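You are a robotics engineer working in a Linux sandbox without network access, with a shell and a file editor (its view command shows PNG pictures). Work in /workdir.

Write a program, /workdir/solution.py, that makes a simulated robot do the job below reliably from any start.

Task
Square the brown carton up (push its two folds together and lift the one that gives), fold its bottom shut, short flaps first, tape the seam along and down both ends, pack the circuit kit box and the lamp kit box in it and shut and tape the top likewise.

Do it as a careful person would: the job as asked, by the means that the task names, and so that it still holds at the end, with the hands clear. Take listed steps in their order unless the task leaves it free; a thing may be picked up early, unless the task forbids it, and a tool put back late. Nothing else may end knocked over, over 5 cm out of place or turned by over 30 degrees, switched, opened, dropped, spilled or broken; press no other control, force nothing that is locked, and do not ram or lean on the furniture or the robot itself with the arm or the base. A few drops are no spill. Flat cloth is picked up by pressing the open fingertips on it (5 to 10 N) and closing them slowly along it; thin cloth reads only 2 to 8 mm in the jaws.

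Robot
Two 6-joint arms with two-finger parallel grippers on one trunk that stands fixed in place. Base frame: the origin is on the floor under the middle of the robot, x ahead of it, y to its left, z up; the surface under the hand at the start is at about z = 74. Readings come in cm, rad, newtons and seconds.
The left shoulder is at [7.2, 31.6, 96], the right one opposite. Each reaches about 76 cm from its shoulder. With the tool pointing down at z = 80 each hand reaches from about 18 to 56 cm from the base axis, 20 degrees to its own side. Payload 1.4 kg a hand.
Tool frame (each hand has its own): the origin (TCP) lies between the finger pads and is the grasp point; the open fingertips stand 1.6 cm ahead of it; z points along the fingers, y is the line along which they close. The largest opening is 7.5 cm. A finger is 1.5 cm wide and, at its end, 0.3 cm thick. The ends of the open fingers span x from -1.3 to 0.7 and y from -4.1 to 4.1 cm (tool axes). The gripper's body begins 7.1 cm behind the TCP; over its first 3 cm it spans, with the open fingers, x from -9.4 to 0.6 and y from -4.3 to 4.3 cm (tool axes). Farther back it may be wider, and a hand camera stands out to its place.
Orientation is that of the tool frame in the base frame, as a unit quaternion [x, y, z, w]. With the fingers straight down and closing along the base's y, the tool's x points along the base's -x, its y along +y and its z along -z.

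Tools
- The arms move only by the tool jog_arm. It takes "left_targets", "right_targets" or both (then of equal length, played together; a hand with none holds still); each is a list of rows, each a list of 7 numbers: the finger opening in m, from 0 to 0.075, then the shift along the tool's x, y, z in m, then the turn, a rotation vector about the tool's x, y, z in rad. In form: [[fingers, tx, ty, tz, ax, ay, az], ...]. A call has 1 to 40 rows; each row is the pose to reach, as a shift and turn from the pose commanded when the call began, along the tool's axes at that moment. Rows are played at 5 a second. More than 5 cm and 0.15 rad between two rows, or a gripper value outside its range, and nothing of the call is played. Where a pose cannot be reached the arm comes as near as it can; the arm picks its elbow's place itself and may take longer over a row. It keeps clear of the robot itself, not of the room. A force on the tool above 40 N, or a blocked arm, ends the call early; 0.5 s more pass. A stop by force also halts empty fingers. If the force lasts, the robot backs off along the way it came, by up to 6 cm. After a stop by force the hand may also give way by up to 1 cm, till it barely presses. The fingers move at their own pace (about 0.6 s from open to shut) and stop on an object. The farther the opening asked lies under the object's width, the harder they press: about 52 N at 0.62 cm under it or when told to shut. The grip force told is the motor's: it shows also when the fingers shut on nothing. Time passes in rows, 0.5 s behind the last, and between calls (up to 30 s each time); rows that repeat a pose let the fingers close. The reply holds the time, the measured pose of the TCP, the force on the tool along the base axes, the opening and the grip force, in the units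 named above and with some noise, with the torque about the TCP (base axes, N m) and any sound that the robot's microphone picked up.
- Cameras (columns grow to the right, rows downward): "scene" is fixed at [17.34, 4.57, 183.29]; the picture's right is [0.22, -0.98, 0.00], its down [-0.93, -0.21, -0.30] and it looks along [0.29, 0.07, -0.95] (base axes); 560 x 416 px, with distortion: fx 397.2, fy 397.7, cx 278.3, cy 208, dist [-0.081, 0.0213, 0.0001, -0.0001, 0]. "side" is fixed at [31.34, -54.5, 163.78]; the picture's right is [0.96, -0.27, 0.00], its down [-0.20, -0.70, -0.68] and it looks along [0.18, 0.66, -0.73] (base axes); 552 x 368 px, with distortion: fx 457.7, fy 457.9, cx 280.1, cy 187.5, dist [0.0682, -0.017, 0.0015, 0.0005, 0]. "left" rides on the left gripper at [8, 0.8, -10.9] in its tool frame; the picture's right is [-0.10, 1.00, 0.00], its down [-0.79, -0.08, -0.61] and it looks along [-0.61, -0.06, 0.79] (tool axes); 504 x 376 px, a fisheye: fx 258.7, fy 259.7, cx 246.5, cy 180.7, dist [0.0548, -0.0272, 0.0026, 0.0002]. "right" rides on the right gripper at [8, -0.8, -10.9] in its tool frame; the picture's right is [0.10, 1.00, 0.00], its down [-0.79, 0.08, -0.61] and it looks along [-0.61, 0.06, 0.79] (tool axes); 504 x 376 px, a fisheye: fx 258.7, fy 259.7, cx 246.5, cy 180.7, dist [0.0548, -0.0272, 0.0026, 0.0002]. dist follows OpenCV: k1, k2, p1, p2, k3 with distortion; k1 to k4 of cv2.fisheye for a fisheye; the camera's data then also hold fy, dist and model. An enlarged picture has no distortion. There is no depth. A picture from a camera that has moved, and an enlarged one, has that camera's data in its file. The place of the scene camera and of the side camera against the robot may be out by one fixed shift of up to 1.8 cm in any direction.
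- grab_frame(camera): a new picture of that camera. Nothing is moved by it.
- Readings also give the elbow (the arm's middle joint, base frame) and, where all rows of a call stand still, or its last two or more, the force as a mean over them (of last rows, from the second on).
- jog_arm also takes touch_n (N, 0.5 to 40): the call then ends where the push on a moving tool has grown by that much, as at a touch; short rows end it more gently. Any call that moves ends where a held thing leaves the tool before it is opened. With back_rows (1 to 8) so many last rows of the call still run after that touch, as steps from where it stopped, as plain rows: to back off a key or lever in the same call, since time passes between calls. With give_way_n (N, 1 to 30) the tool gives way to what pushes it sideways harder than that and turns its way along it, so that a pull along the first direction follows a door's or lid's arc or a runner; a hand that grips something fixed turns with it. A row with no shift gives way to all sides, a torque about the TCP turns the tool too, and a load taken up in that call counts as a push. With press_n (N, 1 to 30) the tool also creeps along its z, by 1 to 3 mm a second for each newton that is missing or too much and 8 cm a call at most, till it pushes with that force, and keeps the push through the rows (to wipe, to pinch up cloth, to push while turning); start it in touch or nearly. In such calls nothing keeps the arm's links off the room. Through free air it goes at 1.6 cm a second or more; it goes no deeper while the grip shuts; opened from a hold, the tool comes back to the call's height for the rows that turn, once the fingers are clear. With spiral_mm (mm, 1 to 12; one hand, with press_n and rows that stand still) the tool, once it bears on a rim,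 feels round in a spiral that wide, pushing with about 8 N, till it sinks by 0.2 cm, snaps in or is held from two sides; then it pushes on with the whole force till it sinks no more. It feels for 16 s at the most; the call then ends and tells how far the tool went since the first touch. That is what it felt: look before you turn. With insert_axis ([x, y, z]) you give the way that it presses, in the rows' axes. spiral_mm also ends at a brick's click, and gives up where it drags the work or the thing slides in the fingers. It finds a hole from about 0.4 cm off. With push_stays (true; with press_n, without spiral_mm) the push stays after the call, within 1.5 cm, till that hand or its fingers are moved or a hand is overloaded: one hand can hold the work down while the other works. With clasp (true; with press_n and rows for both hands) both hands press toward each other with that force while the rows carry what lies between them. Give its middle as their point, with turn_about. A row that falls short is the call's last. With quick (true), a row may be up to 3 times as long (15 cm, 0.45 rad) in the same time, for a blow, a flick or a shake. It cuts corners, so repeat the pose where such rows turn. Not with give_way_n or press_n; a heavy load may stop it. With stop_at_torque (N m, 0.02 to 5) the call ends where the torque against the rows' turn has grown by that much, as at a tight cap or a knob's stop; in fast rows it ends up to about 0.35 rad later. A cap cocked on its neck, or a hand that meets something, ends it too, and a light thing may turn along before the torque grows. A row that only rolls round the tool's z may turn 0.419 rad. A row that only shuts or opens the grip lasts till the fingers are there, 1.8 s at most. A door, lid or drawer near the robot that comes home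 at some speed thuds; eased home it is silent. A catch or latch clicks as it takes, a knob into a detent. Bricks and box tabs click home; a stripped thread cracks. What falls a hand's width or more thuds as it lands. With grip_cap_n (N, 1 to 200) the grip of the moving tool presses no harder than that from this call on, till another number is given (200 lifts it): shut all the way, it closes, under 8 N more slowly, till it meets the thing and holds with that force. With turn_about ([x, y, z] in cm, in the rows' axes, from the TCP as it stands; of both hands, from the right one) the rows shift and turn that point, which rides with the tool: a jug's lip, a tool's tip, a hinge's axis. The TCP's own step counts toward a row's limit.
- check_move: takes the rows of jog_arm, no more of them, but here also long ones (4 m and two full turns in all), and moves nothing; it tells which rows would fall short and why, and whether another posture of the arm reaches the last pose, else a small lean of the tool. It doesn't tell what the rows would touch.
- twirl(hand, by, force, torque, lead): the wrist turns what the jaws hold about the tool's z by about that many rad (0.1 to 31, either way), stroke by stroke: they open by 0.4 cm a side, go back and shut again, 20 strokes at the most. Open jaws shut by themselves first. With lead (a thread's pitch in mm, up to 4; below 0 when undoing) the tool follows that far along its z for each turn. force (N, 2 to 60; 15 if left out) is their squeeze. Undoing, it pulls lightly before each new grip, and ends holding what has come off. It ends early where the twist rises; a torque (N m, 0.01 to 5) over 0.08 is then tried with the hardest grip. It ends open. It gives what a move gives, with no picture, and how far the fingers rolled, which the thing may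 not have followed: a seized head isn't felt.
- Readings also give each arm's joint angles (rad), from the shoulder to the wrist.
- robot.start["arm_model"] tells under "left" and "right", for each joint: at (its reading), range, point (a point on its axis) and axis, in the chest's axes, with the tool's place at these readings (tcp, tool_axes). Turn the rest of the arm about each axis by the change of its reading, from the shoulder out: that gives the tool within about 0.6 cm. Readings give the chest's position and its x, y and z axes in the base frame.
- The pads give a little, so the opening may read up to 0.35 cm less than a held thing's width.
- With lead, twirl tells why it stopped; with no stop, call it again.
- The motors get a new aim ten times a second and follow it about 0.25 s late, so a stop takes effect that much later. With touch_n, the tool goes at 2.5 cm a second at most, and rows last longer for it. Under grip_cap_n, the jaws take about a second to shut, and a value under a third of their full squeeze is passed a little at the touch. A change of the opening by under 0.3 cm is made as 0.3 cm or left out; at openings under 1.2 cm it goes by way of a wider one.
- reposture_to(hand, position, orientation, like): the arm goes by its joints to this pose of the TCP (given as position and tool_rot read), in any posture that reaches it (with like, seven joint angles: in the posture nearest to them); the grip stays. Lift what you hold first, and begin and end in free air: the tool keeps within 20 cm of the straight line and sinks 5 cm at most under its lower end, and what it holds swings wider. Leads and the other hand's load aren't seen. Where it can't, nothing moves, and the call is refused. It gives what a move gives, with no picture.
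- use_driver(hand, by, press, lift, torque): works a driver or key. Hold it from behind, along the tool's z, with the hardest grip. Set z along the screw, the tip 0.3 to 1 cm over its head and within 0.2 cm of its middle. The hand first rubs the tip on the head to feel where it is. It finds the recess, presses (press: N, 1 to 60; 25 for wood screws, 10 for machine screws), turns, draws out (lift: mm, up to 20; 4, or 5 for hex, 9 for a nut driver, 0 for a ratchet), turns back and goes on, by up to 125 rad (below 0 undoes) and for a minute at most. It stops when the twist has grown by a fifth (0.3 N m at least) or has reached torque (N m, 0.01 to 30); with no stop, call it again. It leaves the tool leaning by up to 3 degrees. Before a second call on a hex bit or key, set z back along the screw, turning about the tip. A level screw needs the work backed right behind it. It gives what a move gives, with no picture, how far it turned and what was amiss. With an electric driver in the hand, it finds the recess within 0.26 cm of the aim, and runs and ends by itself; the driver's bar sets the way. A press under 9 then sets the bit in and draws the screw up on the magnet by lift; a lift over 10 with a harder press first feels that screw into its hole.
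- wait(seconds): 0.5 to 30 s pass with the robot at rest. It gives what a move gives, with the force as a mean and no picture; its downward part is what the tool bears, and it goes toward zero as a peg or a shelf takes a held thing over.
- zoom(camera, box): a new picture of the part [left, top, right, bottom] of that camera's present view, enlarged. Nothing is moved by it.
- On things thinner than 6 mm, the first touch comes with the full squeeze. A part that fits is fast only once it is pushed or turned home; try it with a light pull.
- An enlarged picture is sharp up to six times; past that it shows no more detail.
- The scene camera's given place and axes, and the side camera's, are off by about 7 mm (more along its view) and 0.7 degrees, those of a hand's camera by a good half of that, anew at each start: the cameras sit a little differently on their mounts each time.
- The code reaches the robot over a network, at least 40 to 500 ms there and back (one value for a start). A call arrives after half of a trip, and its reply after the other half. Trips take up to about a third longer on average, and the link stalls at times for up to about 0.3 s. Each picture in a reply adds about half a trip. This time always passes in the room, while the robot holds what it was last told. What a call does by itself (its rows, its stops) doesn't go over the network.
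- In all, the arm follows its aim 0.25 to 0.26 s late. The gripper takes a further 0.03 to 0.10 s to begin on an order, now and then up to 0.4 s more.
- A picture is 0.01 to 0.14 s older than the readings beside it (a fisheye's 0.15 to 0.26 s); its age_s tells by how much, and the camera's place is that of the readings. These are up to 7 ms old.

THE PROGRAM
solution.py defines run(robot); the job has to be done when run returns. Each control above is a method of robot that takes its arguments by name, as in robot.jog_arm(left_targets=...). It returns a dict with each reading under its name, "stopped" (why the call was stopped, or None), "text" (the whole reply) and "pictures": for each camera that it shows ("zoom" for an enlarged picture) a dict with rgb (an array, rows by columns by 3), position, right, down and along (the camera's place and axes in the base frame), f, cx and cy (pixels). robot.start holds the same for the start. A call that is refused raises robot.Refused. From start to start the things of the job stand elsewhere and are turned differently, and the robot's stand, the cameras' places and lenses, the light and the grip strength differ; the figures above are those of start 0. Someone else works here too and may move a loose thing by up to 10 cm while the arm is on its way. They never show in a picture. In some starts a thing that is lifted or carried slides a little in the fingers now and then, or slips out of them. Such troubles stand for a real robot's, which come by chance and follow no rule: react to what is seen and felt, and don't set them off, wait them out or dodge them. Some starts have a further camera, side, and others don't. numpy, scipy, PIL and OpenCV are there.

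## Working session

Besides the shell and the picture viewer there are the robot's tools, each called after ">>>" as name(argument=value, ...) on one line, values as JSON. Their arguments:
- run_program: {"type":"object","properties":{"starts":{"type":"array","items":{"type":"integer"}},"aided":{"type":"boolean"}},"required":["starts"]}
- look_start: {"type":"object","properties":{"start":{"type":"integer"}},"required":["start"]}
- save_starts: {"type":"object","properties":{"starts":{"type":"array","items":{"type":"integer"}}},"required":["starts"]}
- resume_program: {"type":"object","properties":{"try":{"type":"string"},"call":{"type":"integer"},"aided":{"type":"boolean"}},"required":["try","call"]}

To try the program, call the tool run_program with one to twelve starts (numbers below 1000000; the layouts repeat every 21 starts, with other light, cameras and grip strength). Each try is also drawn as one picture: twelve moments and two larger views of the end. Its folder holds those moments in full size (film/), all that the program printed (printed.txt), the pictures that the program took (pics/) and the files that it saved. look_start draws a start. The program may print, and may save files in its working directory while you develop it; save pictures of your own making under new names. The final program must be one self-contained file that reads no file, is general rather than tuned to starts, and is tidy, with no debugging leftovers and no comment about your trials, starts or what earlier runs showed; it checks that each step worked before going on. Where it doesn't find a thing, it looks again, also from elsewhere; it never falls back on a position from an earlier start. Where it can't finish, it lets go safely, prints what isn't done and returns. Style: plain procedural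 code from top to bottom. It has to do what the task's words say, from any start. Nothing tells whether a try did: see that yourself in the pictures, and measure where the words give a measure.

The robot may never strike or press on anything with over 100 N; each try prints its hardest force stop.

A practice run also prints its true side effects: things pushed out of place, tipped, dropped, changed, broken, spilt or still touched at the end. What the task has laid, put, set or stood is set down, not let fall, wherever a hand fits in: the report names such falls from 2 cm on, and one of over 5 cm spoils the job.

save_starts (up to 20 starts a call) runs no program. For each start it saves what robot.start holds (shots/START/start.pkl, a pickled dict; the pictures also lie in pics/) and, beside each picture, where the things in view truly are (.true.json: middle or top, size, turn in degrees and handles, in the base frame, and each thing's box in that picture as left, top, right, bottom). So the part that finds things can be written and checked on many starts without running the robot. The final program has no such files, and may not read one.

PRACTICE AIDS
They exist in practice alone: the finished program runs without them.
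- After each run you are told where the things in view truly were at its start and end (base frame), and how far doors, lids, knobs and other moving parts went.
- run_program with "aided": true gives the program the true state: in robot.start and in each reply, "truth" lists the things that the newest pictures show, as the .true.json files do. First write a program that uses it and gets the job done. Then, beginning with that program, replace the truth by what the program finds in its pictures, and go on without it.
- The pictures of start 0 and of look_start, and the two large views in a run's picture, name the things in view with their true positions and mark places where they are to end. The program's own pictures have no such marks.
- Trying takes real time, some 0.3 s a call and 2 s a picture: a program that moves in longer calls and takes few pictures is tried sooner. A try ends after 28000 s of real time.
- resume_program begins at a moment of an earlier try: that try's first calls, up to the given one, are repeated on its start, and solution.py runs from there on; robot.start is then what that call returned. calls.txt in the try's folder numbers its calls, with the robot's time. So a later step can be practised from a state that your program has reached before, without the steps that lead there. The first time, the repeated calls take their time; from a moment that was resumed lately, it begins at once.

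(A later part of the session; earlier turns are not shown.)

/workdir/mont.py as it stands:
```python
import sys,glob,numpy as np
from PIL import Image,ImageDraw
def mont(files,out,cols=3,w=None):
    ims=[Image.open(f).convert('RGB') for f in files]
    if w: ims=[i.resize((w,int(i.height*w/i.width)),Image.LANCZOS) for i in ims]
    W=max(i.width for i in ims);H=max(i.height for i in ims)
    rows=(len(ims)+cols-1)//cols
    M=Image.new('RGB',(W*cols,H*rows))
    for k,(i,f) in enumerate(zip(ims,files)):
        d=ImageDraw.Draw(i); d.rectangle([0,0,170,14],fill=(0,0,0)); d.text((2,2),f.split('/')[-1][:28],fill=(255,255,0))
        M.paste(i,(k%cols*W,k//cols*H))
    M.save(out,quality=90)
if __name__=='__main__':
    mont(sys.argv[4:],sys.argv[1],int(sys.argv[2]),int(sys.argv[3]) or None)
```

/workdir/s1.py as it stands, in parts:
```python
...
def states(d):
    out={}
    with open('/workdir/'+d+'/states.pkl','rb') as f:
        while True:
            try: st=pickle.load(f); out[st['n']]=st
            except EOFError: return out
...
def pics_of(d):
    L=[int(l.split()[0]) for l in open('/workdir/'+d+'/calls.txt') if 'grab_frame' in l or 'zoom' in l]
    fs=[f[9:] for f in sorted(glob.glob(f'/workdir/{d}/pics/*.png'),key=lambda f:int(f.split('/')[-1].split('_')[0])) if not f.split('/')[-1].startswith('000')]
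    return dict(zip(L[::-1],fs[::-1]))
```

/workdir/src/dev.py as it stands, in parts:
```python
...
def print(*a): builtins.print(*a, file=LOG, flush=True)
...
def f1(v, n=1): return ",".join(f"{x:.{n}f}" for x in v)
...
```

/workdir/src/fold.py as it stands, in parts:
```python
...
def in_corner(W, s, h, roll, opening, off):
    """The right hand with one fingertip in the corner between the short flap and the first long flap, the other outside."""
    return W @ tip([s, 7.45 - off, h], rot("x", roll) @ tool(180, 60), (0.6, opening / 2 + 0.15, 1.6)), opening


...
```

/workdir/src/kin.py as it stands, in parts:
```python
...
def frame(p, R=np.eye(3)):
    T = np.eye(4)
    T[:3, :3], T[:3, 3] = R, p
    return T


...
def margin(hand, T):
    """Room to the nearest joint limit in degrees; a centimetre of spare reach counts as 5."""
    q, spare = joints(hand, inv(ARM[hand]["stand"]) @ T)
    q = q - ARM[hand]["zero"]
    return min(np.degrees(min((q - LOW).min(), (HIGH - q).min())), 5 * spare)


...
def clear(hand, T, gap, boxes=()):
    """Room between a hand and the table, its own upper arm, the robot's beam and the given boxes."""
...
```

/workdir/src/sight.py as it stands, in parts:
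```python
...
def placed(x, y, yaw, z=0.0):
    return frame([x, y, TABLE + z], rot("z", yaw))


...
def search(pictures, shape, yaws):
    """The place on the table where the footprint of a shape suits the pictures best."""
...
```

```bash
cd /workdir; for s in 0 12; do echo "#### $s"; sed -n '/stand it/,$p' runs/086_start$s/log.txt | cut -c1-150 | head -42 | tail -36; done; grep -H '\*\*' runs/086*/log.txt | cut -c9-130 | head -60
```

```text
#### 0
[79]  c 43.1,6.0,88.0 y-95 t88 wall - 88 b(lrfb) 1 - - -2 t(lrfb) 1 - - -
==== [82] fold the bottom shut
flaps 42.9,6.9,-95.2,-2.3,1.0 0.11,0.08,0.69,1.20,2.90 0.82
[83]  c 42.6,6.7,86.6 y-95 t90 wall 88 88 b(lrfb) 1 -0 1 -1 t(lrfb) 1 0 1 -1
[86] short L 43.0,15.7,97.0 e0.1,0.7,0.1/2 F0,5,6 g0.0 R 42.0,-2.2,97.1 e0.5,-1.0,0.2/3 F-3,-7,2 g0.0 
[86]  c 43.0,6.8,86.6 y-94 t90 wall 88 88 b(lrfb) 34 33 1 -1 t(lrfb) 1 0 -0 1
[87] short L 43.7,13.0,93.7 e0.5,-0.6,0.4/2 F-5,2,1 g0.0 R 42.8,1.4,93.8 e0.4,0.8,0.3/2 F-6,-6,1 g0.0 
[87]  c 43.2,6.7,86.6 y-95 t90 wall 89 89 b(lrfb) 82 83 1 -1 t(lrfb) 1 0 1 2
[88] short L 42.7,13.9,89.9 e-0.6,-0.8,0.4/3 F-1,-1,5 g0.0 R 41.8,0.0,89.7 e-0.5,0.7,-0.1/2 F5,6,2 g0.0 
[88]  c 42.9,6.7,86.6 y-95 t90 wall 89 89 b(lrfb) 121 126 1 -1 t(lrfb) 1 0 3 0
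[91] down L 42.9,12.9,93.0 e-0.4,-0.6,-0.2/3 F2,0,-1 g0.0 R 51.2,-0.2,94.8 e0.2,-0.0,0.1/0 F-2,-2,4 g7.5 
[91]  c 43.1,6.8,86.6 y-94 t90 wall 87 87 b(lrfb) 91 91 1 -1 t(lrfb) 1 0 1 1
[92] pinched L 42.8,12.9,93.0 e-0.4,-0.6,-0.2/2 F2,-0,-1 g0.0 R 48.8,0.2,93.3 e0.5,0.1,0.3/2 F6,4,2 g0.4 
[92]  c 43.4,6.8,86.7 y-95 t90 wall 88 88 b(lrfb) 91 88 1 46 t(lrfb) 1 0 2 1
tape at 44.0,-9.8,-176.0,66.0 margin 9.1
[97] swung R 37.9,-16.5,93.1 e-0.0,-0.1,0.2/1 F-1,-2,8 g0.4 
[97]  c 44.0,-10.3,86.8 y-178 t90 wall 88 88 b(lrfb) 86 88 1 52 t(lrfb) 1 0 -1 3
flaps 43.1,-9.6,-174.6,22.4,-1.2 0.15,0.12,0.94,2.40,5.98 0.9
[99]  c 43.1,-9.9,86.6 y-174 t90 wall 88 88 b(lrfb) 77 88 1 22 t(lrfb) 1 0 -0 1
[102] start L 39.2,-0.2,90.1 e0.0,0.1,0.0/0 F-4,2,2 g7.0 R 40.6,-19.7,97.9 e-0.0,0.1,0.1/1 F0,-1,2 g5.9 
[102]  c 43.1,-9.9,86.6 y-174 t90 wall 88 88 b(lrfb) 77 88 1 22 t(lrfb) 1 0 -0 1
[103] A down L 39.2,0.9,88.9 e-0.0,1.2,-1.2/5 F-0,9,2 g7.0 R 42.7,-18.1,93.7 e2.5,-2.5,0.8/9 F0,-14,18 g5.8 
[103]  c 44.3,-7.9,86.6 y-171 t90 wall 87 87 b(lrfb) 79 88 -0 28 t(lrfb) 1 0 6 -3
[106] B10 L 39.7,-0.7,98.0 e0.9,0.6,-0.1/4 F-5,19,2 g0.0 R 41.8,-18.8,92.8 e1.6,-3.2,-0.1/10 F2,-18,15 g5.7 
[108] B25 L 39.4,-3.8,99.6 e0.5,-0.9,1.8/5 F4,9,7 g0.0 R 37.8,-19.4,90.3 e-2.4,-3.7,-2.6/13 F-1,-11,-2 g5.8 
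[110] B40 L 38.4,-5.3,98.5 e-0.7,-1.1,1.4/5 F-2,8,16 g0.0 R 37.2,-19.5,90.0 e-3.0,-3.8,-2.9/14 F-2,-11,-4 g5.8 
[112] B55 L 39.1,-4.7,95.4 e-0.1,0.5,-0.8/2 F-2,-1,-3 g0.0 R 38.2,-16.9,90.9 e-2.0,-1.2,-2.0/7 F1,-1,-2 g5.9 
[114] B70 L 39.2,-6.0,95.0 e-0.0,-0.0,-0.1/0 F-2,2,-0 g0.0 R 38.5,-16.8,91.1 e-1.7,-1.2,-1.8/6 F-2,-1,-2 g5.9 
[115] B88 L 39.3,-6.3,93.5 e-0.0,0.1,-0.0/0 F-4,5,-0 g0.0 R 38.4,-17.0,91.0 e-1.8,-1.3,-1.9/7 F4,1,1 g5.9 
[115]  c 40.9,3.6,81.8 y178 t180 wall 88 88 b(lrfb) 79 88 1 25 t(lrfb) 1 0 1 1
flaps 40.6,-10.2,-172.5,46.0,46.2 1.15,2.82,9.02,10.00,9.99 0.02
[117]  c 40.9,3.6,81.8 y178 t180 wall 88 88 b(lrfb) 79 88 1 25 t(lrfb) 1 0 1 1
  locate ['card'] 1.29,2.09,11.99 0.09
  locate ['card'] 0.19,0.09,0.90 0.49
  locate ['card'] 0.10,0.10,0.72 0.35
  locate ['card'] 0.12,0.06,0.56 0.29
#### 12
[95]  c 43.1,5.7,88.1 y-96 t88 wall - 88 b(lrfb) 0 - - -2 t(lrfb) - - - -
==== [98] fold the bottom shut
flaps 42.6,6.0,-95.0,-1.0,3.2 0.12,0.10,0.76,1.32,4.57 0.88
[99]  c 42.4,6.0,86.6 y-95 t90 wall 87 87 b(lrfb) 0 -0 0 -1 t(lrfb) 0 -0 1 0
[102] short L 42.8,14.8,96.8 e0.3,0.6,-0.2/2 F-1,5,5 g0.0 R 41.5,-3.0,96.9 e0.4,-1.0,-0.0/3 F-4,-8,1 g0.0 
[102]  c 42.7,5.9,86.6 y-95 t90 wall 87 87 b(lrfb) 35 31 0 -1 t(lrfb) 0 -0 0 2
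[103] short L 43.2,12.1,93.6 e0.4,-0.6,0.2/2 F-5,2,2 g0.0 R 42.3,0.5,94.0 e0.3,0.8,0.5/2 F-6,-4,0 g0.0 
[103]  c 42.8,6.0,86.6 y-96 t90 wall 88 88 b(lrfb) 84 80 0 -1 t(lrfb) 0 -0 1 2
[104] short L 42.3,13.2,90.0 e-0.7,-0.7,0.4/3 F-1,-2,5 g0.0 R 41.4,-0.8,89.5 e-0.5,0.7,-0.3/3 F6,6,2 g0.0 
[104]  c 42.5,6.0,86.6 y-96 t90 wall 88 88 b(lrfb) 122 128 0 -1 t(lrfb) 0 -0 3 0
[107] down L 42.5,12.3,93.1 e-0.3,-0.4,-0.1/2 F2,1,-0 g0.0 R 50.8,-0.8,94.8 e0.1,0.2,0.2/1 F-0,-2,4 g7.5 
[107]  c 42.6,6.0,86.6 y-96 t90 wall 87 87 b(lrfb) 90 90 0 -1 t(lrfb) 0 -0 2 1
[108] pinched L 42.4,12.4,93.0 e-0.5,-0.3,-0.1/2 F1,0,0 g0.0 R 48.1,-0.5,93.2 e0.1,0.2,0.2/1 F6,2,1 g0.3 
[108]  c 42.8,5.8,86.6 y-96 t90 wall 88 88 b(lrfb) 90 89 0 48 t(lrfb) 0 -0 1 0
tape at 40.8,-8.3,-172.0,54.0 margin 11.8
[112] swung R 35.2,-15.2,92.9 e0.0,0.0,-0.0/0 F1,-0,5 g0.3 
[112]  c 40.8,-8.9,86.7 y-175 t90 wall 87 87 b(lrfb) 85 89 0 53 t(lrfb) 0 -0 0 1
flaps 40.5,-9.3,-176.3,24.6,-3.4 0.09,0.14,0.90,4.03,2.68 0.83
[114]  c 40.7,-9.4,86.6 y-176 t90 wall 88 88 b(lrfb) 78 88 0 24 t(lrfb) 0 -0 0 1
[117] start L 37.1,-0.0,90.2 e0.3,-0.1,0.1/0 F1,1,2 g7.0 R 37.5,-19.5,97.8 e-0.2,-0.0,0.0/1 F5,-0,2 g5.9 
[117]  c 40.7,-9.5,86.6 y-176 t90 wall 88 88 b(lrfb) 78 88 0 24 t(lrfb) 0 -0 0 1
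[118] A down L 37.1,1.1,88.9 e0.2,1.0,-1.1/5 F-2,12,3 g7.0 R 39.6,-17.8,93.8 e2.2,-2.5,0.9/10 F-2,-15,20 g5.9 
[118]  c 42.2,-7.9,86.6 y-174 t90 wall 87 87 b(lrfb) 80 88 -0 29 t(lrfb) 0 -0 5 -3
[121] B10 L 37.3,-0.3,98.0 e0.9,0.7,-0.1/4 F4,18,3 g0.0 R 38.6,-18.5,92.8 e1.1,-3.2,-0.1/11 F2,-19,14 g5.8 
[123] B25 L 35.9,-3.8,99.6 e-0.6,-1.4,1.8/7 F-1,4,6 g0.0 R 34.3,-17.5,90.6 e-3.1,-2.2,-2.3/10 F-2,-5,-1 g5.9 
[125] B40 L 35.1,-1.9,93.7 e-1.5,1.9,-3.4/9 F-2,2,0 g0.0 R 35.2,-16.3,91.2 e-2.3,-1.0,-1.7/6 F-1,-2,-3 g5.9 
[127] B55 L 36.8,-4.7,96.1 e0.1,0.1,-0.1/1 F-1,1,-2 g0.0 R 35.3,-16.3,91.3 e-2.2,-1.0,-1.6/6 F-1,-1,0 g5.9 
[129] B70 L 36.7,-5.6,95.1 e-0.1,-0.0,-0.0/0 F-4,4,-1 g0.0 R 35.3,-16.4,91.2 e-2.1,-1.1,-1.7/6 F-0,0,-1 g5.9 
[130] B88 L 36.9,-5.9,93.6 e0.1,0.1,0.1/0 F-4,5,-0 g0.0 R 35.3,-16.7,91.1 e-2.2,-1.4,-1.8/6 F4,1,0 g5.9 
[130]  c 39.7,1.4,81.8 y-174 t180 wall 88 88 b(lrfb) 79 88 -1 25 t(lrfb) 1 0 1 1
flaps 41.7,-10.8,-171.4,46.0,46.0 0.36,0.51,4.49,10.00,10.00 0.12
[132]  c 39.7,1.4,81.8 y-174 t180 wall 88 88 b(lrfb) 79 88 -1 25 t(lrfb) 1 0 1 1
  locate ['card'] 0.37,0.34,3.48 0.1
  locate ['card'] 0.13,0.15,1.04 0.3
  locate ['card'] 0.12,0.16,0.89 0.28
  locate ['card'] 0.07,0.09,0.67 0.16
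_start0/log.txt:[70] ** circuit kit box moved 0.7,2.5,0.0 tilt 0
_start1/log.txt:[56] ** lamp kit box moved 0.6,-8.6,0.0 tilt 0
_start1/log.txt:[70] ** lamp kit box moved 2.2,-0.9,0.2 tilt 5
_start1/log.txt:[73] ** lamp kit box moved 0.9,-0.6,0.2 tilt 10
_start1/log.txt:[75] ** lamp kit box moved 0.1,-1.2,0.4 tilt 27
_start1/log.txt:[79] ** lamp kit box moved 0.2,1.2,-0.4 tilt 12
_start1/log.txt:[81] ** lamp kit box moved -1.9,3.9,-0.4 tilt 0
_start1/log.txt:[223] ** tape gun slid in hand -0.0,0.8,-1.1 tilt 89
_start14/log.txt:[357] ** tape gun slid in hand 0.2,0.6,-1.1 tilt 91
_start14/log.txt:[367] ** tape gun slid in hand -0.3,-0.7,1.2 tilt 1
_start16/log.txt:[47] ** circuit kit box moved 1.0,1.1,0.0 tilt 0
_start16/log.txt:[48] ** circuit kit box moved 1.6,1.7,0.0 tilt 0
_start16/log.txt:[49] ** circuit kit box moved 1.5,1.4,0.0 tilt 0
_start16/log.txt:[83] ** circuit kit box moved 1.9,-1.0,0.0 tilt 0
_start16/log.txt:[84] ** circuit kit box moved 1.9,-2.3,0.0 tilt 0
_start16/log.txt:[85] ** circuit kit box moved 0.9,-1.4,0.0 tilt 0
_start16/log.txt:[120] ** circuit kit box moved 0.9,-0.5,0.0 tilt 0
_start16/log.txt:[154] ** lamp kit box moved 0.9,0.5,0.0 tilt 0
_start16/log.txt:[155] ** circuit kit box moved 0.8,-0.7,0.0 tilt 0
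_start18/log.txt:[237] ** circuit kit box moved 0.3,2.2,0.0 tilt 0
_start19/log.txt:[21] ** circuit kit box moved 5.3,1.7,0.0 tilt 0
_start19/log.txt:[355] ** circuit kit box slid in hand -0.4,-0.0,-1.7 tilt 4
_start19/log.txt:[358] ** circuit kit box moved 3.8,-0.9,13.1 tilt 23
_start19/log.txt:[359] ** circuit kit box moved -19.3,53.5,4.0 tilt 18
_start19/log.txt:[370] ** circuit kit box moved 8.2,-6.7,2.8 tilt 5
_start19/log.txt:[373] ** circuit kit box moved 3.4,-12.8,0.1 tilt 5
_start19/log.txt:[376] ** circuit kit box moved -2.5,-9.1,-0.1 tilt 5
_start19/log.txt:[379] ** circuit kit box moved -9.1,28.4,-3.3 tilt 16
_start20/log.txt:[77] ** lamp kit box moved 9.1,-3.8,0.0 tilt 0
_start20/log.txt:[180] ** circuit kit box moved -0.1,1.5,0.0 tilt 0
_start20/log.txt:[373] ** circuit kit box slid in hand -0.0,0.0,-1.3 tilt 4
_start20/log.txt:[376] ** circuit kit box moved 3.8,-0.8,12.5 tilt 22
_start20/log.txt:[377] ** circuit kit box moved -25.3,47.6,4.3 tilt 15
_start20/log.txt:[379] ** brown carton moved -2.4,-3.9,-0.1 tilt 90
_start20/log.txt:[388] ** circuit kit box moved 8.7,-6.3,3.0 tilt 3
_start20/log.txt:[391] ** circuit kit box moved 3.1,-12.8,0.2 tilt 3
_start20/log.txt:[394] ** circuit kit box moved -2.1,-9.2,-0.1 tilt 3
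_start20/log.txt:[397] ** circuit kit box moved -9.1,28.5,-3.4 tilt 13
_start7/log.txt:[373] ** tape gun slid in hand -1.3,0.2,-0.3 tilt 89
_start7/log.txt:[394] ** tape gun slid in hand 2.1,-5.7,4.5 tilt 0
_start8/log.txt:[65] ** circuit kit box moved -1.8,-1.2,-0.1 tilt 0
_start8/log.txt:[66] ** circuit kit box moved -1.5,-0.4,0.0 tilt 0
_start8/log.txt:[69] ** circuit kit box moved -1.4,-0.4,0.0 tilt 0
_start8/log.txt:[98] ** circuit kit box moved -1.0,-0.4,0.0 tilt 0
_start8/log.txt:[116] ** circuit kit box moved -13.5,-4.2,-17.7 tilt 135
_start8/log.txt:[117] ** circuit kit box moved -4.5,-2.0,-52.5 tilt 91
_start8/log.txt:[155] ** brown carton moved -1.4,20.0,-12.0 tilt 0
```

```bash
cd /workdir && cat > t1.py <<'E'
import glob,re
for f in sorted(glob.glob('runs/08[346]_start*/log.txt')):
    L=open(f).read().split('\n'); out=[]
    for i,l in enumerate(L):
        m=re.match(r'\[\d+\] (short|pinched|swung|start|A down) ',l)
        if m and m.group(1)!='short' or m and i+2<len(L) and ' down ' in L[i+2]:
            step=[x for x in L[:i] if x.startswith('====')][-1]
            if 'fold' not in step: continue
            k='b' if 'bottom' in step else 't'; p=re.search(k+r'\(lrfb\) (\S+ \S+ \S+ \S+)',L[i+1])
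            w=re.search(r'wall (\S+)',L[i+1])
            if m.group(1)=='short': out.append('\n   '+k)
            out.append(m.group(1)[:2]+':'+(p.group(1) if p else '?')+(' w'+w.group(1) if m.group(1) in('start',) and w else '')+' |')
    if out: print(f[5:-8],*out)
E
python3 t1.py | paste -sd' ' | sed 's/ 08/\n08/g' | cut -c1-250
```

```text
083_start0     b sh:120 119 -2 -2 | pi:90 87 -1 48 | sw:87 87 -1 54 | st:80 85 -1 22 w89 | A :89 89 -1 80 |     t sh:104 102 - - | pi:86 87 - - | sw:87 87 - - | st:83 84 -0 25 w90 | A :89 89 -0 81 |
083_start1     b sh:22 11 -20 -19 | pi:17 29 -13 -30 | sw:8 75 -9 -20 |
083_start2     b sh:121 117 -2 -2 | pi:91 86 -1 48 | sw:88 87 -1 54 | st:81 84 -1 22 w89 | A :89 90 -1 86 |     t sh:104 100 - - | pi:86 88 - - | sw:86 88 - - | st:81 86 -2 25 w89 | A :89 89 -2 80 |
083_start3     b sh:121 122 -2 -2 | pi:91 87 -1 46 | sw:86 88 -1 52 | st:78 87 -1 22 w88 | A :89 90 -1 84 |     t sh:103 - -0 - | pi:86 - -0 - | sw:86 - -0 - | st:82 86 -0 26 w89 | A :89 89 -0 81 |
083_start5     b sh:120 117 -2 -2 | pi:92 84 -1 47 | sw:89 85 -3 52 | st:82 85 -1 27 w89 | A :89 90 -1 86 |
084_start10     b sh:121 118 -2 -1 | pi:90 86 -1 48 | sw:88 86 -1 54 | st:79 87 -1 23 w88 | A :88 89 -1 79 |
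084_start11     b sh:119 119 -1 -1 | pi:89 86 -1 48 | sw:88 87 -1 53 | st:82 85 -1 25 w89 | A :89 90 -1 86 |     t sh:102 - -0 - | pi:86 - -0 - | sw:87 - -0 - | st:82 85 -0 26 w89 | A :88 89 -0 73 |
084_start13     b sh:120 118 -2 -1 | pi:90 86 -1 48 | sw:88 87 -1 54 | st:80 86 -1 23 w- | A :89 90 -1 84 |     t sh:104 - - - | pi:86 - - - | sw:87 - - - | st:82 85 -1 27 w89 | A :89 89 -1 82 |
084_start6     b sh:118 118 0 -1 | pi:88 85 0 48 | sw:88 86 -2 54 | st:82 84 -1 24 w90 | A :89 90 -1 87 |
084_start8     b sh:11 3 -11 -11 | pi:0 3 -0 -2 | sw:2 0 -1 0 |
084_start9     b sh:120 117 -1 -1 | pi:90 86 -1 48 | sw:88 86 -1 54 | st:83 82 -1 22 w90 | A :89 90 -1 86 |     t sh:104 - - - | pi:87 - - - | sw:87 - - - | st:84 83 -0 25 w90 | A :89 89 -0 80 |
086_start0     b sh:121 126 1 -1 | pi:91 88 1 46 | sw:86 88 1 52 | st:77 88 1 22 w88 | A :79 88 -0 28 |
086_start1     b sh:122 122 -1 -1 | pi:92 88 -1 48 | sw:86 88 -1 54 | st:77 88 -1 22 w88 | A :80 88 -1 30 |
086_start12     b sh:122 128 0 -1 | pi:90 89 0 48 | sw:85 89 0 53 | st:78 88 0 24 w88 | A :80 88 -0 29 |
086_start14     b sh:125 122 -2 -2 | pi:88 87 -1 48 | sw:88 87 -1 54 | st:82 84 -1 25 w89 | A :89 89 -1 81 |
086_start15     b sh:122 125 0 -1 | pi:91 86 0 49 | sw:88 87 -2 54 | st:80 86 -1 25 w88 | A :90 90 -1 88 |
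086_start17     b sh:118 126 1 -1 | pi:90 86 1 48 | sw:88 87 -3 55 | st:81 86 -1 26 w89 | A :90 90 -1 90 |
086_start18     b sh:118 124 -0 -0 | pi:91 88 -0 48 | sw:85 89 -0 54 | st:76 92 -0 22 w87 | A :78 92 -0 25 |
086_start19     b sh:118 124 0 -1 | pi:90 87 0 47 | sw:87 88 0 53 | st:78 88 0 23 w88 | A :88 89 -1 75 |
086_start20     b sh:118 124 1 -1 | pi:88 86 1 49 | sw:88 87 -3 55 | st:82 85 -1 26 w89 | A :90 90 -1 88 |
086_start7     b sh:120 122 0 -2 | pi:90 88 0 48 | sw:86 88 -0 53 | st:79 86 -0 22 w88 | A :89 90 -0 81 |
086_start8     b sh:117 126 1 -1 | pi:90 88 1 45 | sw:86 88 1 52 | st:77 88 1 22 w88 | A :79 88 -0 29 |
```

```bash
cd /workdir && cat > t1.py <<'E'
exec(open('/workdir/s1.py').read())
R=[]
for f in sorted(glob.glob('/workdir/runs/08[346]_start*/log.txt')):
    t=open(f).read(); m=re.search(r'==== \[(\d+)\] fold the bottom.*?\[(\d+)\] short[^\n]*\n[^\n]*\n\[\d+\] down.*?\[(\d+)\] swung.*?\[(\d+)\] start',t,re.S)
    if not m: continue
    st=states(f[9:-8]); g=lambda n,p: st[n]['truth']['brown carton '+p]['now']
    n0=int(m.group(1))+1; n1=max(int(x) for x in re.findall(r'\[(\d+)\] short',t[:m.end()])); n2=int(m.group(3)); n3=int(m.group(4))
    R.append([g(n0,'right wall'),g(n1,'left bottom flap')-g(n1,'right bottom flap'),g(n2,'back bottom flap'),g(n3,'back bottom flap'),g(n3,'right wall'),g(n3,'left bottom flap'),g(n3,'right bottom flap'),g(n3+1,'back bottom flap')])
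    print(f[14:-8],f1(R[-1]))
R=np.array(R); R=R[R[:,0]>80]; R=R[R[:,4]>80]
A=np.c_[np.ones(len(R)),R[:,0]-88,R[:,1]]; print(np.linalg.lstsq(A,R[:,5]-R[:,6],rcond=None)[:2])
for pl in ((43,0,-95),(42,-10.8,-178),(41.6,-8,-166)):
  for top in (17.8,10.7):
    W=placed(*pl,top); fl=[(W@frame([0,-7.6,3.75]),np.array([11,.2,3.75]))]; wall=[(W@frame([11,0,-5]),np.array([.2,7.5,5]))]
    print(pl,top,[(r,round(margin('right',T)),round(float(clear('right',T,0,fl)),1),round(float(clear('right',T,0,wall)),1)) for r in (48,54,60,66) for T in [in_corner(W,6,0,r,0,.3)[0]]])
E
python3 t1.py
```

```text
083_start0 86.5,1.2,53.6,22.5,88.9,80.2,85.1,80.2
083_start2 84.5,4.0,54.0,21.7,89.2,80.7,84.1,85.5
083_start3 86.6,-0.9,51.9,22.0,87.9,77.7,87.4,83.6
083_start5 86.0,2.2,52.5,26.7,89.1,82.2,85.4,86.2
084_start10 87.3,2.8,53.6,22.9,88.3,79.0,86.6,79.4
084_start11 87.1,0.6,53.4,25.2,89.3,82.2,84.6,85.5
084_start13 87.5,1.9,53.7,22.9,88.7,80.0,85.6,83.7
084_start6 88.2,0.6,54.3,23.9,89.5,82.0,84.0,87.2
084_start9 87.4,3.1,53.8,22.5,90.0,82.8,82.5,85.7
086_start0 88.0,-4.6,51.6,22.1,87.7,77.3,87.7,27.8
086_start1 87.7,-0.2,53.6,22.4,87.7,77.3,87.8,30.2
086_start12 87.4,-5.7,53.3,23.6,87.5,77.6,88.0,29.1
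086_start14 86.7,3.9,54.0,24.9,89.4,82.2,84.5,80.6
086_start15 89.0,-3.0,54.4,24.7,88.5,80.4,86.2,88.1
086_start17 88.0,-7.8,54.9,25.7,88.7,81.0,86.1,89.8
086_start18 85.1,-5.9,53.5,22.0,87.4,76.5,91.8,25.3
086_start19 87.6,-5.7,53.2,22.6,87.8,77.9,87.6,75.2
086_start20 87.9,-6.5,54.6,26.4,89.1,82.2,85.3,88.2
086_start7 87.5,-1.8,53.4,22.2,88.4,79.1,86.1,80.8
086_start8 87.6,-8.7,51.8,22.3,87.5,76.9,88.0,28.6
(array([-4.43,  1.23,  0.68]), array([174.2]))
(43, 0, -95) 17.8 [(48, 52, 1.3, 3.0), (54, 47, -0.1, 2.1), (60, 43, -1.7, 1.1), (66, 39, -2.0, 0.1)]
(43, 0, -95) 10.7 [(48, 47, 1.3, 3.0), (54, 43, -0.1, 2.1), (60, 39, -1.7, 1.1), (66, 28, -2.0, 0.1)]
(42, -10.8, -178) 17.8 [(48, 24, 1.3, 3.0), (54, 18, -0.1, 2.1), (60, 11, -1.7, 1.1), (66, 3, -2.0, 0.1)]
(42, -10.8, -178) 10.7 [(48, 33, 1.3, 3.0), (54, 29, -0.1, 2.1), (60, 24, -1.7, 1.1), (66, 15, -2.0, 0.1)]
(41.6, -8, -166) 17.8 [(48, 33, 1.3, 3.0), (54, 28, -0.1, 2.1), (60, 23, -1.7, 1.1), (66, 19, -2.0, 0.1)]
(41.6, -8, -166) 10.7 [(48, 33, 1.3, 3.0), (54, 28, -0.1, 2.1), (60, 23, -1.7, 1.1), (66, 19, -2.0, 0.1)]
```

```bash
cd /workdir && for s in 14 15 17 7; do echo "#### $s"; sed -n '/tape the bottom/,$p' runs/086_start$s/log.txt | grep -E "tape r|gun pitch|line up|STOP|SHORT|resync|DROP|!!|heard|^flaps" | cut -c1-140 | head -22; done
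```

```text
#### 14
flaps 43.6,-16.7,-185.7,90.0,90.0 0.09,0.10,0.71,10.00,10.00 0.98
gun pitch 63 margin 9.4
[168] heard snap
flaps 44.0,-16.7,-185.0,90.0,90.0 0.09,0.08,0.59,10.00,10.00 0.96
  tape r 0.22,0.22,0.22,0.23,0.22,0.23,0.22,0.23,0.23,0.23,0.23 b 0.57,0.57,0.58,0.58,0.60,0.59,0.61,0.61,0.60,0.61,0.60
  tape r 0.02,0.01,0.01,0.01,0.01 b -0.11,-0.15,-0.15,-0.14,-0.15
  tape r 0.23,0.23,0.22,0.23,0.22 b 0.70,0.67,0.63,0.59,0.59
flaps 44.0,-16.7,-185.1,90.0,90.0 0.09,0.09,0.66,10.00,10.00 0.95
gun pitch 63 margin 10.2
[234] heard snap
flaps 44.5,-16.8,-183.1,49.1,46.5 0.09,0.08,0.62,7.27,9.29 0.95
  tape r 0.23,0.22,0.22,0.23,0.22,0.23,0.23,0.23,0.23,0.23,0.23 b 0.58,0.59,0.59,0.59,0.60,0.61,0.61,0.62,0.61,0.61,0.62
  tape r 0.09,0.04,0.04,0.05,0.05 b 0.07,-0.09,-0.09,-0.08,-0.08
  tape r 0.23,0.23,0.22,0.22,0.21 b 0.71,0.67,0.65,0.61,0.59
flaps 44.5,-16.8,-183.2,90.0,90.0 0.09,0.09,0.63,10.00,10.00 0.94
gun pitch 60 margin 12.0
[299] heard snap
flaps 45.0,-16.9,-182.8,48.6,47.4 0.08,0.09,0.63,6.48,9.32 0.97
  tape r 0.22,0.22,0.22,0.22,0.22,0.23,0.23,0.23,0.23,0.23,0.23 b 0.58,0.59,0.58,0.58,0.60,0.60,0.60,0.62,0.60,0.61,0.61
  tape r 0.14,0.04,0.05,0.05,0.04 b 0.14,-0.07,-0.07,-0.06,-0.07
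  tape r 0.22,0.23,0.22,0.22,0.23 b 0.72,0.67,0.67,0.63,0.61
flaps 45.0,-16.9,-182.8,90.0,90.0 0.09,0.09,0.67,10.00,10.00 0.94
#### 15
flaps 45.8,-11.7,-178.1,90.0,90.0 0.10,0.08,0.64,10.00,10.00 0.97
gun pitch 75 margin 7.8
[225] heard snap
flaps 50.6,-10.0,-183.1,90.0,90.0 0.08,0.07,0.51,10.00,10.00 0.96
  tape r 0.22,0.22,0.22,0.23,0.21,0.22,0.22,0.22,0.21,0.20,0.21 b 0.54,0.58,0.55,0.55,0.55,0.52,0.50,0.51,0.47,0.47,0.42
!! [237] left margin 1.0 clear 9.4 [-15.  75.  25.  82. -71. 112.]
  tape r 0.00,0.00,-0.01,-0.00,-0.00 b -0.01,-0.01,0.00,-0.01,-0.01
!! [239] left margin 1.0 clear 9.3 [-15.  65.  25.  82. -71. 112.]
  tape r 0.21,0.23,0.21,0.21,0.21 b 0.63,0.61,0.57,0.56,0.53
flaps 50.6,-9.9,-183.1,90.0,90.0 0.11,0.08,0.59,10.00,10.00 0.97
gun pitch 75 margin 3.9
[292] heard snap
flaps 51.4,-9.9,-181.6,90.0,90.0 0.08,0.08,0.56,10.00,10.00 0.96
  tape r 0.22,0.22,0.22,0.23,0.22,0.21,0.21,0.23,0.22,0.20,0.21 b 0.57,0.57,0.56,0.53,0.54,0.56,0.53,0.51,0.49,0.45,0.44
!! [304] left margin 1.0 clear 9.4 [-14.  75.  25.  82. -71. 112.]
  tape r -0.01,0.00,-0.00,-0.00,-0.00 b -0.01,-0.00,-0.00,-0.00,-0.00
!! [306] left margin 1.0 clear 9.5 [-14.  65.  25.  82. -71. 112.]
  tape r 0.21,0.13,0.00,0.00,0.00 b 0.52,0.30,-0.01,0.01,-0.01
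line up 51.4,-9.9,-181.6 margin -6 12
flaps 45.1,-12.7,-181.9,90.0,90.0 0.13,0.08,0.73,10.00,10.00 1.0
flaps 45.1,-12.6,-182.1,90.0,90.0 0.14,0.08,0.78,10.00,10.00 1.0
gun pitch 54 margin 10.9
#### 17
flaps 45.0,-15.7,-185.7,90.0,90.0 0.10,0.10,0.92,10.00,10.00 0.97
gun pitch 54 margin 10.4
[172] heard snap
flaps 45.7,-16.0,-184.5,90.0,90.0 0.12,0.10,0.84,10.00,10.00 0.91
  tape r 0.22,0.22,0.21,0.21,0.21,0.21,0.21,0.21,0.20,0.19,0.19 b 0.53,0.52,0.50,0.48,0.47,0.44,0.44,0.40,0.39,0.36,0.32
  tape r -0.01,-0.03,0.01,-0.00,0.01 b 0.01,0.01,0.00,0.01,-0.01
[187] STOP stopped in row 4 (left hand): the force on the tool passed its limit at 40 N (the readings are from after the stop); the commande
  tape r -0.01,-0.01,0.01,0.00,-0.01 b -0.00,0.01,-0.02,0.00,-0.00
resync left 0.1,-0.1,-0.7
flaps 45.7,-16.0,-184.2,90.0,90.0 0.12,0.11,0.95,10.00,10.00 0.9
gun pitch 60 margin 9.9
[241] heard snap
flaps 46.3,-16.0,-182.9,90.0,90.0 0.12,0.09,0.82,10.00,10.00 0.97
  tape r 0.22,0.22,0.21,0.21,0.21,0.20,0.20,0.21,0.20,0.20,0.20 b 0.53,0.53,0.51,0.48,0.47,0.46,0.44,0.43,0.40,0.38,0.34
  tape r -0.01,0.02,-0.01,0.02,0.01 b 0.00,0.04,0.01,-0.02,0.04
[257] STOP stopped in row 1 (left hand): the force on the tool passed its limit at 40 N (the readings are from after the stop); the commande
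  tape r -0.03,-0.00,-0.10,-0.12,0.10 b -0.03,-0.04,-0.04,-0.09,0.07
resync left -0.2,-0.0,-0.2
flaps 46.3,-16.0,-182.9,90.0,90.0 0.11,0.10,0.89,10.00,10.00 0.91
gun pitch 69 margin 5.1
[314] heard snap
flaps 46.2,-16.3,-180.6,90.0,90.0 0.12,0.09,0.80,10.00,10.00 0.91
#### 7
flaps 47.2,-16.6,-185.9,90.0,90.0 0.07,0.11,0.77,10.00,10.00 0.95
gun pitch 60 margin 10.0
[184] heard snap
flaps 47.0,-16.5,-185.5,90.0,90.0 0.07,0.09,0.64,10.00,10.00 1.0
  tape r 0.22,0.22,0.23,0.21,0.21,0.22,0.22,0.21,0.22,0.22,0.21 b 0.55,0.54,0.53,0.55,0.55,0.56,0.57,0.56,0.54,0.55,0.59
  tape r -0.00,0.00,-0.01,0.00,-0.07 b -0.00,-0.00,-0.01,-0.01,-0.07
  tape r 0.22,0.21,0.21,0.21,0.22 b 0.65,0.61,0.57,0.56,0.54
flaps 47.0,-16.5,-185.6,90.0,90.0 0.08,0.12,0.83,10.00,10.00 0.95
gun pitch 60 margin 10.3
[252] heard snap
flaps 47.6,-16.4,-184.8,90.0,90.0 0.07,0.10,0.64,10.00,10.00 0.94
  tape r 0.22,0.22,0.24,0.22,0.22,0.22,0.21,0.21,0.22,0.22,0.23 b 0.54,0.55,0.56,0.53,0.54,0.52,0.56,0.56,0.55,0.57,0.59
  tape r 0.00,0.00,-0.01,-0.00,0.00 b -0.00,-0.01,0.00,-0.01,-0.01
  tape r 0.23,0.23,0.22,0.22,0.22 b 0.70,0.64,0.63,0.60,0.58
flaps 47.6,-16.3,-185.2,90.0,90.0 0.08,0.13,0.83,10.00,10.00 0.9
gun pitch 69 margin 8.9
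[317] heard snap
flaps 48.2,-16.3,-184.4,90.0,90.0 0.07,0.10,0.66,10.00,10.00 0.94
  tape r 0.22,0.22,0.21,0.22,0.23,0.23,0.22,0.21,0.23,0.22,0.23 b 0.55,0.54,0.55,0.52,0.53,0.55,0.56,0.59,0.57,0.54,0.59
  tape r -0.00,0.00,0.00,0.00,-0.00 b -0.01,0.00,0.00,-0.00,-0.00
  tape r 0.24,0.23,0.22,0.21,0.22 b 0.66,0.61,0.58,0.59,0.58
flaps 48.2,-16.2,-184.4,90.0,90.0 0.08,0.13,0.81,10.00,10.00 0.95
```

```bash
cd /workdir && for s in 7 15 17; do echo "#### $s"; sed -n '/tape the bottom/,$p' runs/086_start$s/log.txt | grep -E "roller" | head -9 | cut -c1-140; done; cat > t1.py <<'E'
exec(open('/workdir/s1.py').read())
ims=[]
for d in ('086_start7','086_start14','086_start15','086_start17'):
    P=pics_of('runs/'+d); t=open(f'/workdir/runs/{d}/log.txt').read(); n=int(re.search(r'\[(\d+)\] heard snap',t).group(1))
    ks=[k for k in sorted(P) if k>n and 'left' in P[k]]
    for k in ks[:2]: ims.append(P[k])
print(ims); os.chdir('/workdir'); os.system('python3 mont.py v/a.jpg 4 1500 '+' '.join(ims))
E
python3 t1.py
```

```text
#### 7
[149] ready roller true -13.5,0.7,-4.5 l16 read -13.6,0.2,-4.2 l17 F12,-2,-6 dc-0.1,0.2 z86.6 y176 
[150] press 4.0 roller true -12.8,0.7,-5.0 l17 read -12.3,-0.1,-4.6 l16 F-16,-0,-2 dc-0.1,0.2 z86.6 y176 
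[151] press 7.0 roller true -12.6,0.8,-4.5 l17 read -12.0,-0.1,-4.1 l16 F-17,0,-4 dc-0.1,0.2 z86.6 y176 
[152] press 9.0 roller true -12.6,0.7,-4.5 l17 read -11.8,-0.1,-4.0 l17 F-19,-0,-2 dc-0.1,0.2 z86.6 y176 
[153] press 11.0 roller true -12.5,0.9,-4.5 l18 read -11.6,-0.1,-4.0 l17 F-7,-1,-8 dc-0.1,0.2 z86.6 y176 
[154] press 13.0 roller true -12.6,0.9,-4.4 l18 read -11.4,-0.1,-4.0 l16 F-18,-0,-2 dc-0.1,0.2 z86.6 y176 
[155] up roller true -12.5,0.5,-3.3 l17 read -10.3,-0.3,-2.8 l16 F-7,0,-6 dc1.1,0.2 z86.6 y175 rip
[156] up roller true -12.5,0.2,-1.9 l19 read -10.3,-0.4,-1.5 l18 F-16,1,-3 dc1.1,0.2 z86.6 y175 rip
[157] up roller true -12.7,0.1,-0.8 l23 read -10.2,-0.4,-0.4 l21 F-13,0,-4 dc1.1,0.2 z86.6 y175 
#### 15
[192] ready roller true -13.2,-0.2,-3.8 l16 read -13.5,0.1,-4.1 l17 F11,-3,-6 dc-0.0,0.3 z86.6 y-176 
[193] press 4.0 roller true -12.6,-0.3,-4.6 l17 read -12.4,0.0,-4.7 l17 F-15,2,-4 dc-0.0,0.3 z86.6 y-176 
[194] press 7.0 roller true -12.6,-0.2,-3.8 l18 read -12.2,0.1,-4.0 l17 F-1,-3,-6 dc-0.0,0.3 z86.6 y-176 rip
[195] up roller true -12.5,-0.3,-2.4 l19 read -12.0,-0.3,-2.5 l17 F-8,-0,-8 dc-0.0,0.3 z86.6 y-176 
[196] up roller true -12.4,-0.5,-0.8 l21 read -11.9,-0.5,-1.1 l19 F-12,1,-2 dc-0.0,0.3 z86.6 y-176 rip
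[197] up roller true -7.8,-2.5,1.2 l13 read -7.3,-2.3,1.0 l12 F-9,3,-1 dc-0.0,0.3 z86.6 y-176 rip
[199] high roller true -11.4,-1.1,3.9 l24 read -11.6,-0.6,3.6 l24 F5,-2,-7 dc-0.1,0.3 z86.6 y-176 
[201] over roller true -10.1,-0.5,2.6 l27 read -10.1,-0.1,2.4 l27 F-9,3,-2 dc-0.1,0.3 z86.6 y-176 
[202] land roller true -9.9,-0.2,1.2 l28 read -9.9,0.3,0.6 l27 F4,-2,0 dc-0.1,0.3 z86.6 y-176 
#### 17
[139] ready roller true -13.5,-0.9,-3.4 l17 read -13.9,-0.1,-3.5 l18 F10,-1,-7 dc-0.0,0.3 z86.6 y174 
[140] press 4.0 roller true -12.4,-0.6,-4.1 l17 read -12.4,-0.2,-4.3 l17 F-8,-0,-4 dc-0.0,0.3 z86.6 y174 
[141] press 7.0 roller true -12.5,-0.7,-4.0 l17 read -12.1,-0.2,-4.1 l17 F-10,0,-5 dc0.0,0.3 z86.6 y174 rip
[142] up roller true -12.6,-0.5,-2.9 l19 read -11.8,-0.2,-3.0 l17 F-8,-1,-8 dc0.0,0.3 z86.6 y174 rip
[143] up roller true -12.6,-0.5,-1.4 l21 read -11.7,-0.3,-1.5 l20 F-17,2,-2 dc0.0,0.3 z86.6 y174 rip
[144] up roller true -11.8,-1.7,0.9 l24 read -10.9,-1.5,0.5 l21 F-12,1,1 dc0.0,0.3 z86.6 y174 rip
[146] high roller true -11.8,-1.2,3.3 l25 read -11.6,-0.6,3.2 l24 F-11,2,-0 dc0.1,0.1 z86.6 y174 
[148] over roller true -10.5,-0.3,2.9 l28 read -10.2,0.1,2.6 l27 F-0,1,-6 dc0.1,0.1 z86.6 y174 
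[149] land roller true -10.3,0.1,1.2 l29 read -9.9,0.5,0.7 l28 F-4,1,7 dc0.1,0.1 z86.6 y174 
['runs/086_start7/pics/237_left.png', 'runs/086_start7/pics/239_left.png', 'runs/086_start14/pics/217_left.png', 'runs/086_start14/pics/220_left.png', 'runs/086_start15/pics/279_left.png', 'runs/086_start15/pics/282_left.png', 'runs/086_start17/pics/222_left.png', 'runs/086_start17/pics/224_left.png']
```

View /workdir/v/a.jpg

```text
read_image /workdir/v/a.jpg failed: ret.returncode=1, ret.stderr=b'convert: the picture is 6000x2238 pixels; each side may be at most 4096\n'
```

```bash
cd /workdir && python3 mont.py v/a.jpg 4 380 runs/086_start7/pics/{237,239}_left.png runs/086_start14/pics/{217,220}_left.png runs/086_start15/pics/{279,282}_left.png runs/086_start17/pics/{222,224}_left.png
```

```text
(no output)
```

View /workdir/v/a.jpg

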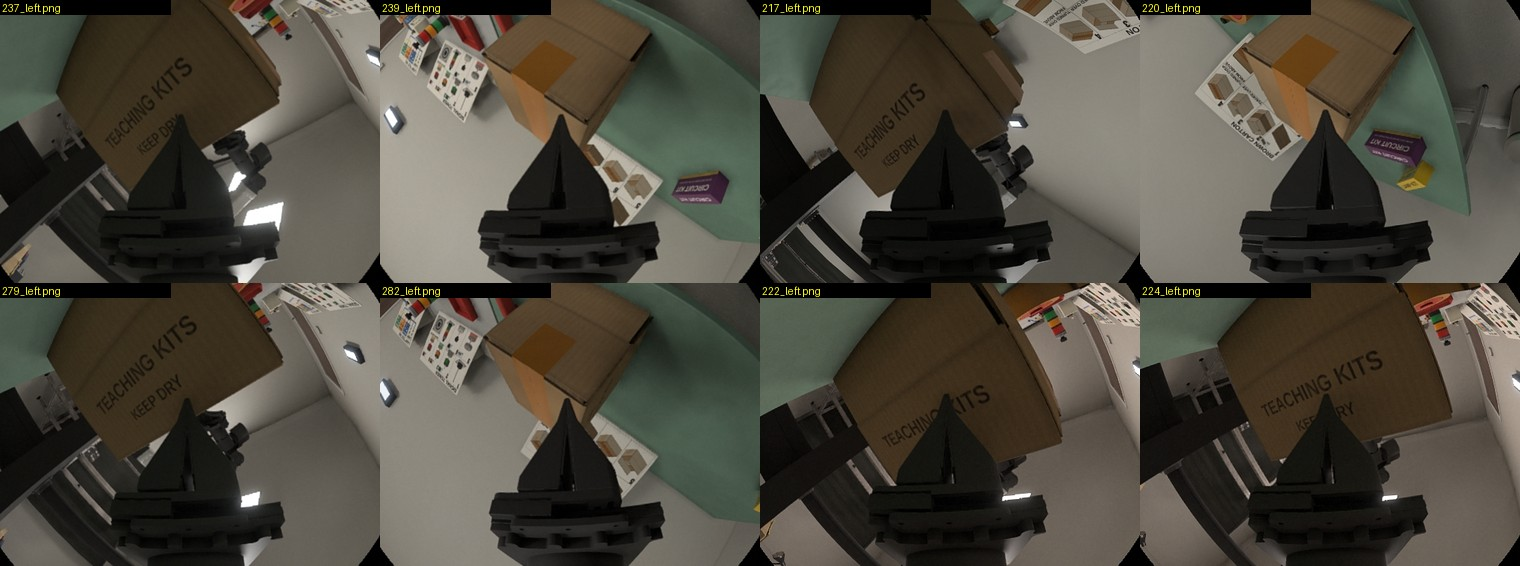

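```bash
cd /workdir && sed -n '/tape the bottom/,$p' runs/086_start15/log.txt | grep -vE "^\[[0-9]+\] +c " | sed -n '14,42p' | cut -c1-130; echo; echo "### 20"; sed -n '/^pack circuit/,$p' runs/086_start20/log.txt | grep -vE "^\[[0-9]+\] +c " | head -30 | cut -c1-130; grep -B1 -A14 "^pack lamp" runs/086_start20/log.txt | grep -vE "^\[[0-9]+\] +c " | cut -c1-130
```

```text
[197] up roller true -7.8,-2.5,1.2 l13 read -7.3,-2.3,1.0 l12 F-9,3,-1 dc-0.0,0.3 z86.6 y-176 rip
  track -0.0,-0.0,0.1
[199] high roller true -11.4,-1.1,3.9 l24 read -11.6,-0.6,3.6 l24 F5,-2,-7 dc-0.1,0.3 z86.6 y-176 
  track -0.0,-0.0,-0.1
[201] over roller true -10.1,-0.5,2.6 l27 read -10.1,-0.1,2.4 l27 F-9,3,-2 dc-0.1,0.3 z86.6 y-176 
[202] land roller true -9.9,-0.2,1.2 l28 read -9.9,0.3,0.6 l27 F4,-2,0 dc-0.1,0.3 z86.6 y-176 
[203] press roller true -9.2,-0.3,1.2 l32 read -8.8,0.3,0.7 l30 F-5,2,3 dc-0.1,0.3 z86.6 y-176 rip
  track 0.0,-0.0,0.1
[207] top roller true -3.4,-0.4,1.2 l37 read -3.0,0.1,0.7 l36 F-4,1,5 dc-0.0,0.3 z86.6 y-176 rip, rip, rip
  track -0.0,0.0,0.2
[209] top roller true 1.7,-1.0,1.2 l43 read 2.1,-0.1,0.7 l42 F-3,2,4 dc-0.1,0.3 z86.6 y-176 rip, rip, rip
  track 0.0,0.0,-0.1
[211] top roller true 6.7,-0.8,1.3 l46 read 7.1,0.0,0.7 l45 F-4,1,4 dc-0.1,0.3 z86.6 y-176 rip
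  track 0.0,0.0,-0.0
[214] held roller true 6.7,-1.1,1.1 l46 read 6.9,0.3,0.6 l45 F-1,3,4 dc-0.1,1.2 z86.6 y-176 
[214]  L 48.0,-10.7,91.5 e-0.8,-0.0,-1.4/3 F-6,5,22 g0.0 
[215] edge roller true 10.2,-2.0,1.0 l48 read 10.4,-0.0,0.7 l47 F-2,-1,1 dc-0.1,1.4 z86.6 y-176 rip
  track 0.0,-1.2,-0.1
[217] corner roller true 13.5,-2.5,1.2 l52 read 13.4,-1.4,0.9 l52 F-1,-1,-3 dc-0.1,0.3 z86.5 y-176 
[219] corner roller true 12.8,-0.9,-2.4 l54 read 12.9,0.1,-2.6 l54 F1,-2,-3 dc-0.1,0.3 z86.5 y-176 
[220] press -4.0 roller true 12.5,-0.9,-2.4 l54 read 12.4,0.2,-2.5 l54 F1,3,-4 dc-0.1,0.3 z86.5 y-176 
[221] press -7.0 roller true 12.5,-1.0,-2.5 l53 read 12.2,-0.0,-2.5 l54 F1,3,-2 dc-0.1,0.3 z86.5 y-176 rip
[222] down roller true 12.5,-1.1,-3.6 l53 read 11.9,0.0,-3.5 l54 F6,-1,-1 dc-0.4,0.4 z86.5 y-176 
[223] down roller true 12.6,-1.1,-5.3 l49 read 11.9,0.0,-5.2 l50 F7,2,-1 dc-0.4,0.4 z86.5 y-176 rip
[224] tilt roller true 12.7,-1.1,-5.0 l44 read 11.7,-0.1,-4.8 l46 F8,-2,-8 dc-0.5,0.4 z86.5 y-176 
[225] heard snap
[225] tilt roller true 12.6,-1.4,-4.9 l40 read 11.6,-0.3,-4.8 l41 F2,5,-3 dc-0.8,0.3 z86.6 y-175 snap
flaps 50.6,-10.0,-183.1,90.0,90.0 0.08,0.07,0.51,10.00,10.00 0.96
  tape r 0.22,0.22,0.22,0.23,0.21,0.22,0.22,0.22,0.21,0.20,0.21 b 0.54,0.58,0.55,0.55,0.55,0.52,0.50,0.51,0.47,0.47,0.42

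### 20
pack circuit kit box left 68 margin -5 [('l', 78, 8), ('l', 68, 12), ('r', 68, 10)]
shift circuit kit box left 59.9,30.9,-178.3 -> 57.0,30.0,-180.0 margin 18 h 2.5 p 70
  confirm circuit kit box None -0.13,0.18,-0.48
[352] gripped L 59.8,31.1,77.9 e-0.1,0.0,0.0/0 F8,0,4 g4.7 
[353] carried L 56.7,30.0,79.4 e-0.3,0.0,0.3/1 F2,0,0 g4.7 
flaps 46.4,1.8,-95.3,-0.7,1.2 0.10,0.09,0.61,1.10,3.05 0.76
pack circuit kit box left 68 margin 12 [('l', 78, 8), ('l', 68, 12), ('r', 68, 10)]
  confirm circuit kit box 0.01,0.02,0.16 -0.13,0.23,-0.36
[367] gripped L 60.2,30.4,77.9 e0.0,0.0,0.0/0 F5,-0,2 g4.7 
[369] over L 48.0,-2.4,97.9 e-0.1,-0.0,-0.1/0 F8,-6,0 g4.7 
[370] in L 45.5,-2.2,90.8 e0.5,-0.2,0.5/2 F-9,6,-5 g4.7 
[371] in L 43.6,-1.9,86.3 e0.1,0.0,-0.0/0 F-9,6,-4 g4.7 
[372] in L 43.0,-1.9,84.4 e-0.2,0.0,2.1/1 F-0,4,28 g4.7 
[373] ** circuit kit box slid in hand -0.0,0.0,-1.3 tilt 4
[373] STOP stopped in row 3 (left hand): the force on the tool passed its limit at 46 N (the readings are from after the stop); th
[373] in L 43.2,-2.2,84.5 e0.0,0.0,0.0/0 F-5,4,6 g4.8 
[374] STOP stopped in row 10 (left hand): the force on the tool passed its limit at 42 N (the readings are from after the stop); t
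[375] let go L 42.9,-2.0,83.5 e-0.3,0.3,-0.7/1 F-2,1,3 g6.2 
[376] ** circuit kit box moved 3.8,-0.8,12.5 tilt 22
[377] ** circuit kit box moved -25.3,47.6,4.3 tilt 15
resync left -0.2,-0.0,0.2
[379] ** brown carton moved -2.4,-3.9,-0.1 tilt 90
flaps 43.5,-1.4,-90.6,-2.5,1.9 0.10,0.09,0.56,1.09,2.89 0.78
  inside circuit kit box 0 
flaps 43.4,-1.4,-90.5,-2.6,2.3 0.10,0.09,0.56,1.09,2.31 0.78
  locate ['purple'] 5.00,5.00,15.00 0.0
  locate ['purple'] 5.00,5.00,15.00 0.0
  locate ['purple'] 5.00,5.00,15.00 0.0
[388] ** circuit kit box moved 8.7,-6.3,3.0 tilt 3
[391] ** circuit kit box moved 3.1,-12.8,0.2 tilt 3
[323] find lamp kit box took 3 calls 44.7,47.0,-91.6 -> 53.8,43.2,-94.5
pack lamp kit box left 68 margin 12 [('l', 78, 12), ('l', 68, 12), ('r', 78, 3), ('r', 68, 12)]
  confirm lamp kit box -0.03,-0.10,-0.59 -0.03,0.03,-0.62
[330] gripped L 54.1,46.3,77.8 e0.0,0.1,-0.1/0 F1,1,2 g4.7 
[333] over L 47.0,-2.1,97.9 e-0.1,0.1,-0.1/0 F7,-6,1 g4.7 
[334] in L 46.1,-2.4,90.5 e0.5,-0.3,0.2/2 F-8,6,-3 g4.7 
[335] in L 45.7,-2.1,85.4 e0.1,-0.0,0.1/0 F-8,5,-3 g4.7 
[336] in L 46.2,-2.2,81.6 e-0.4,0.0,0.3/1 F-1,0,1 g4.7 
[337] in L 48.0,-2.0,78.9 e-0.7,0.3,-0.0/2 F-5,2,8 g4.7 
[339] let go L 49.0,-2.4,78.2 e0.4,-0.0,-0.2/1 F-5,2,3 g6.2 
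```

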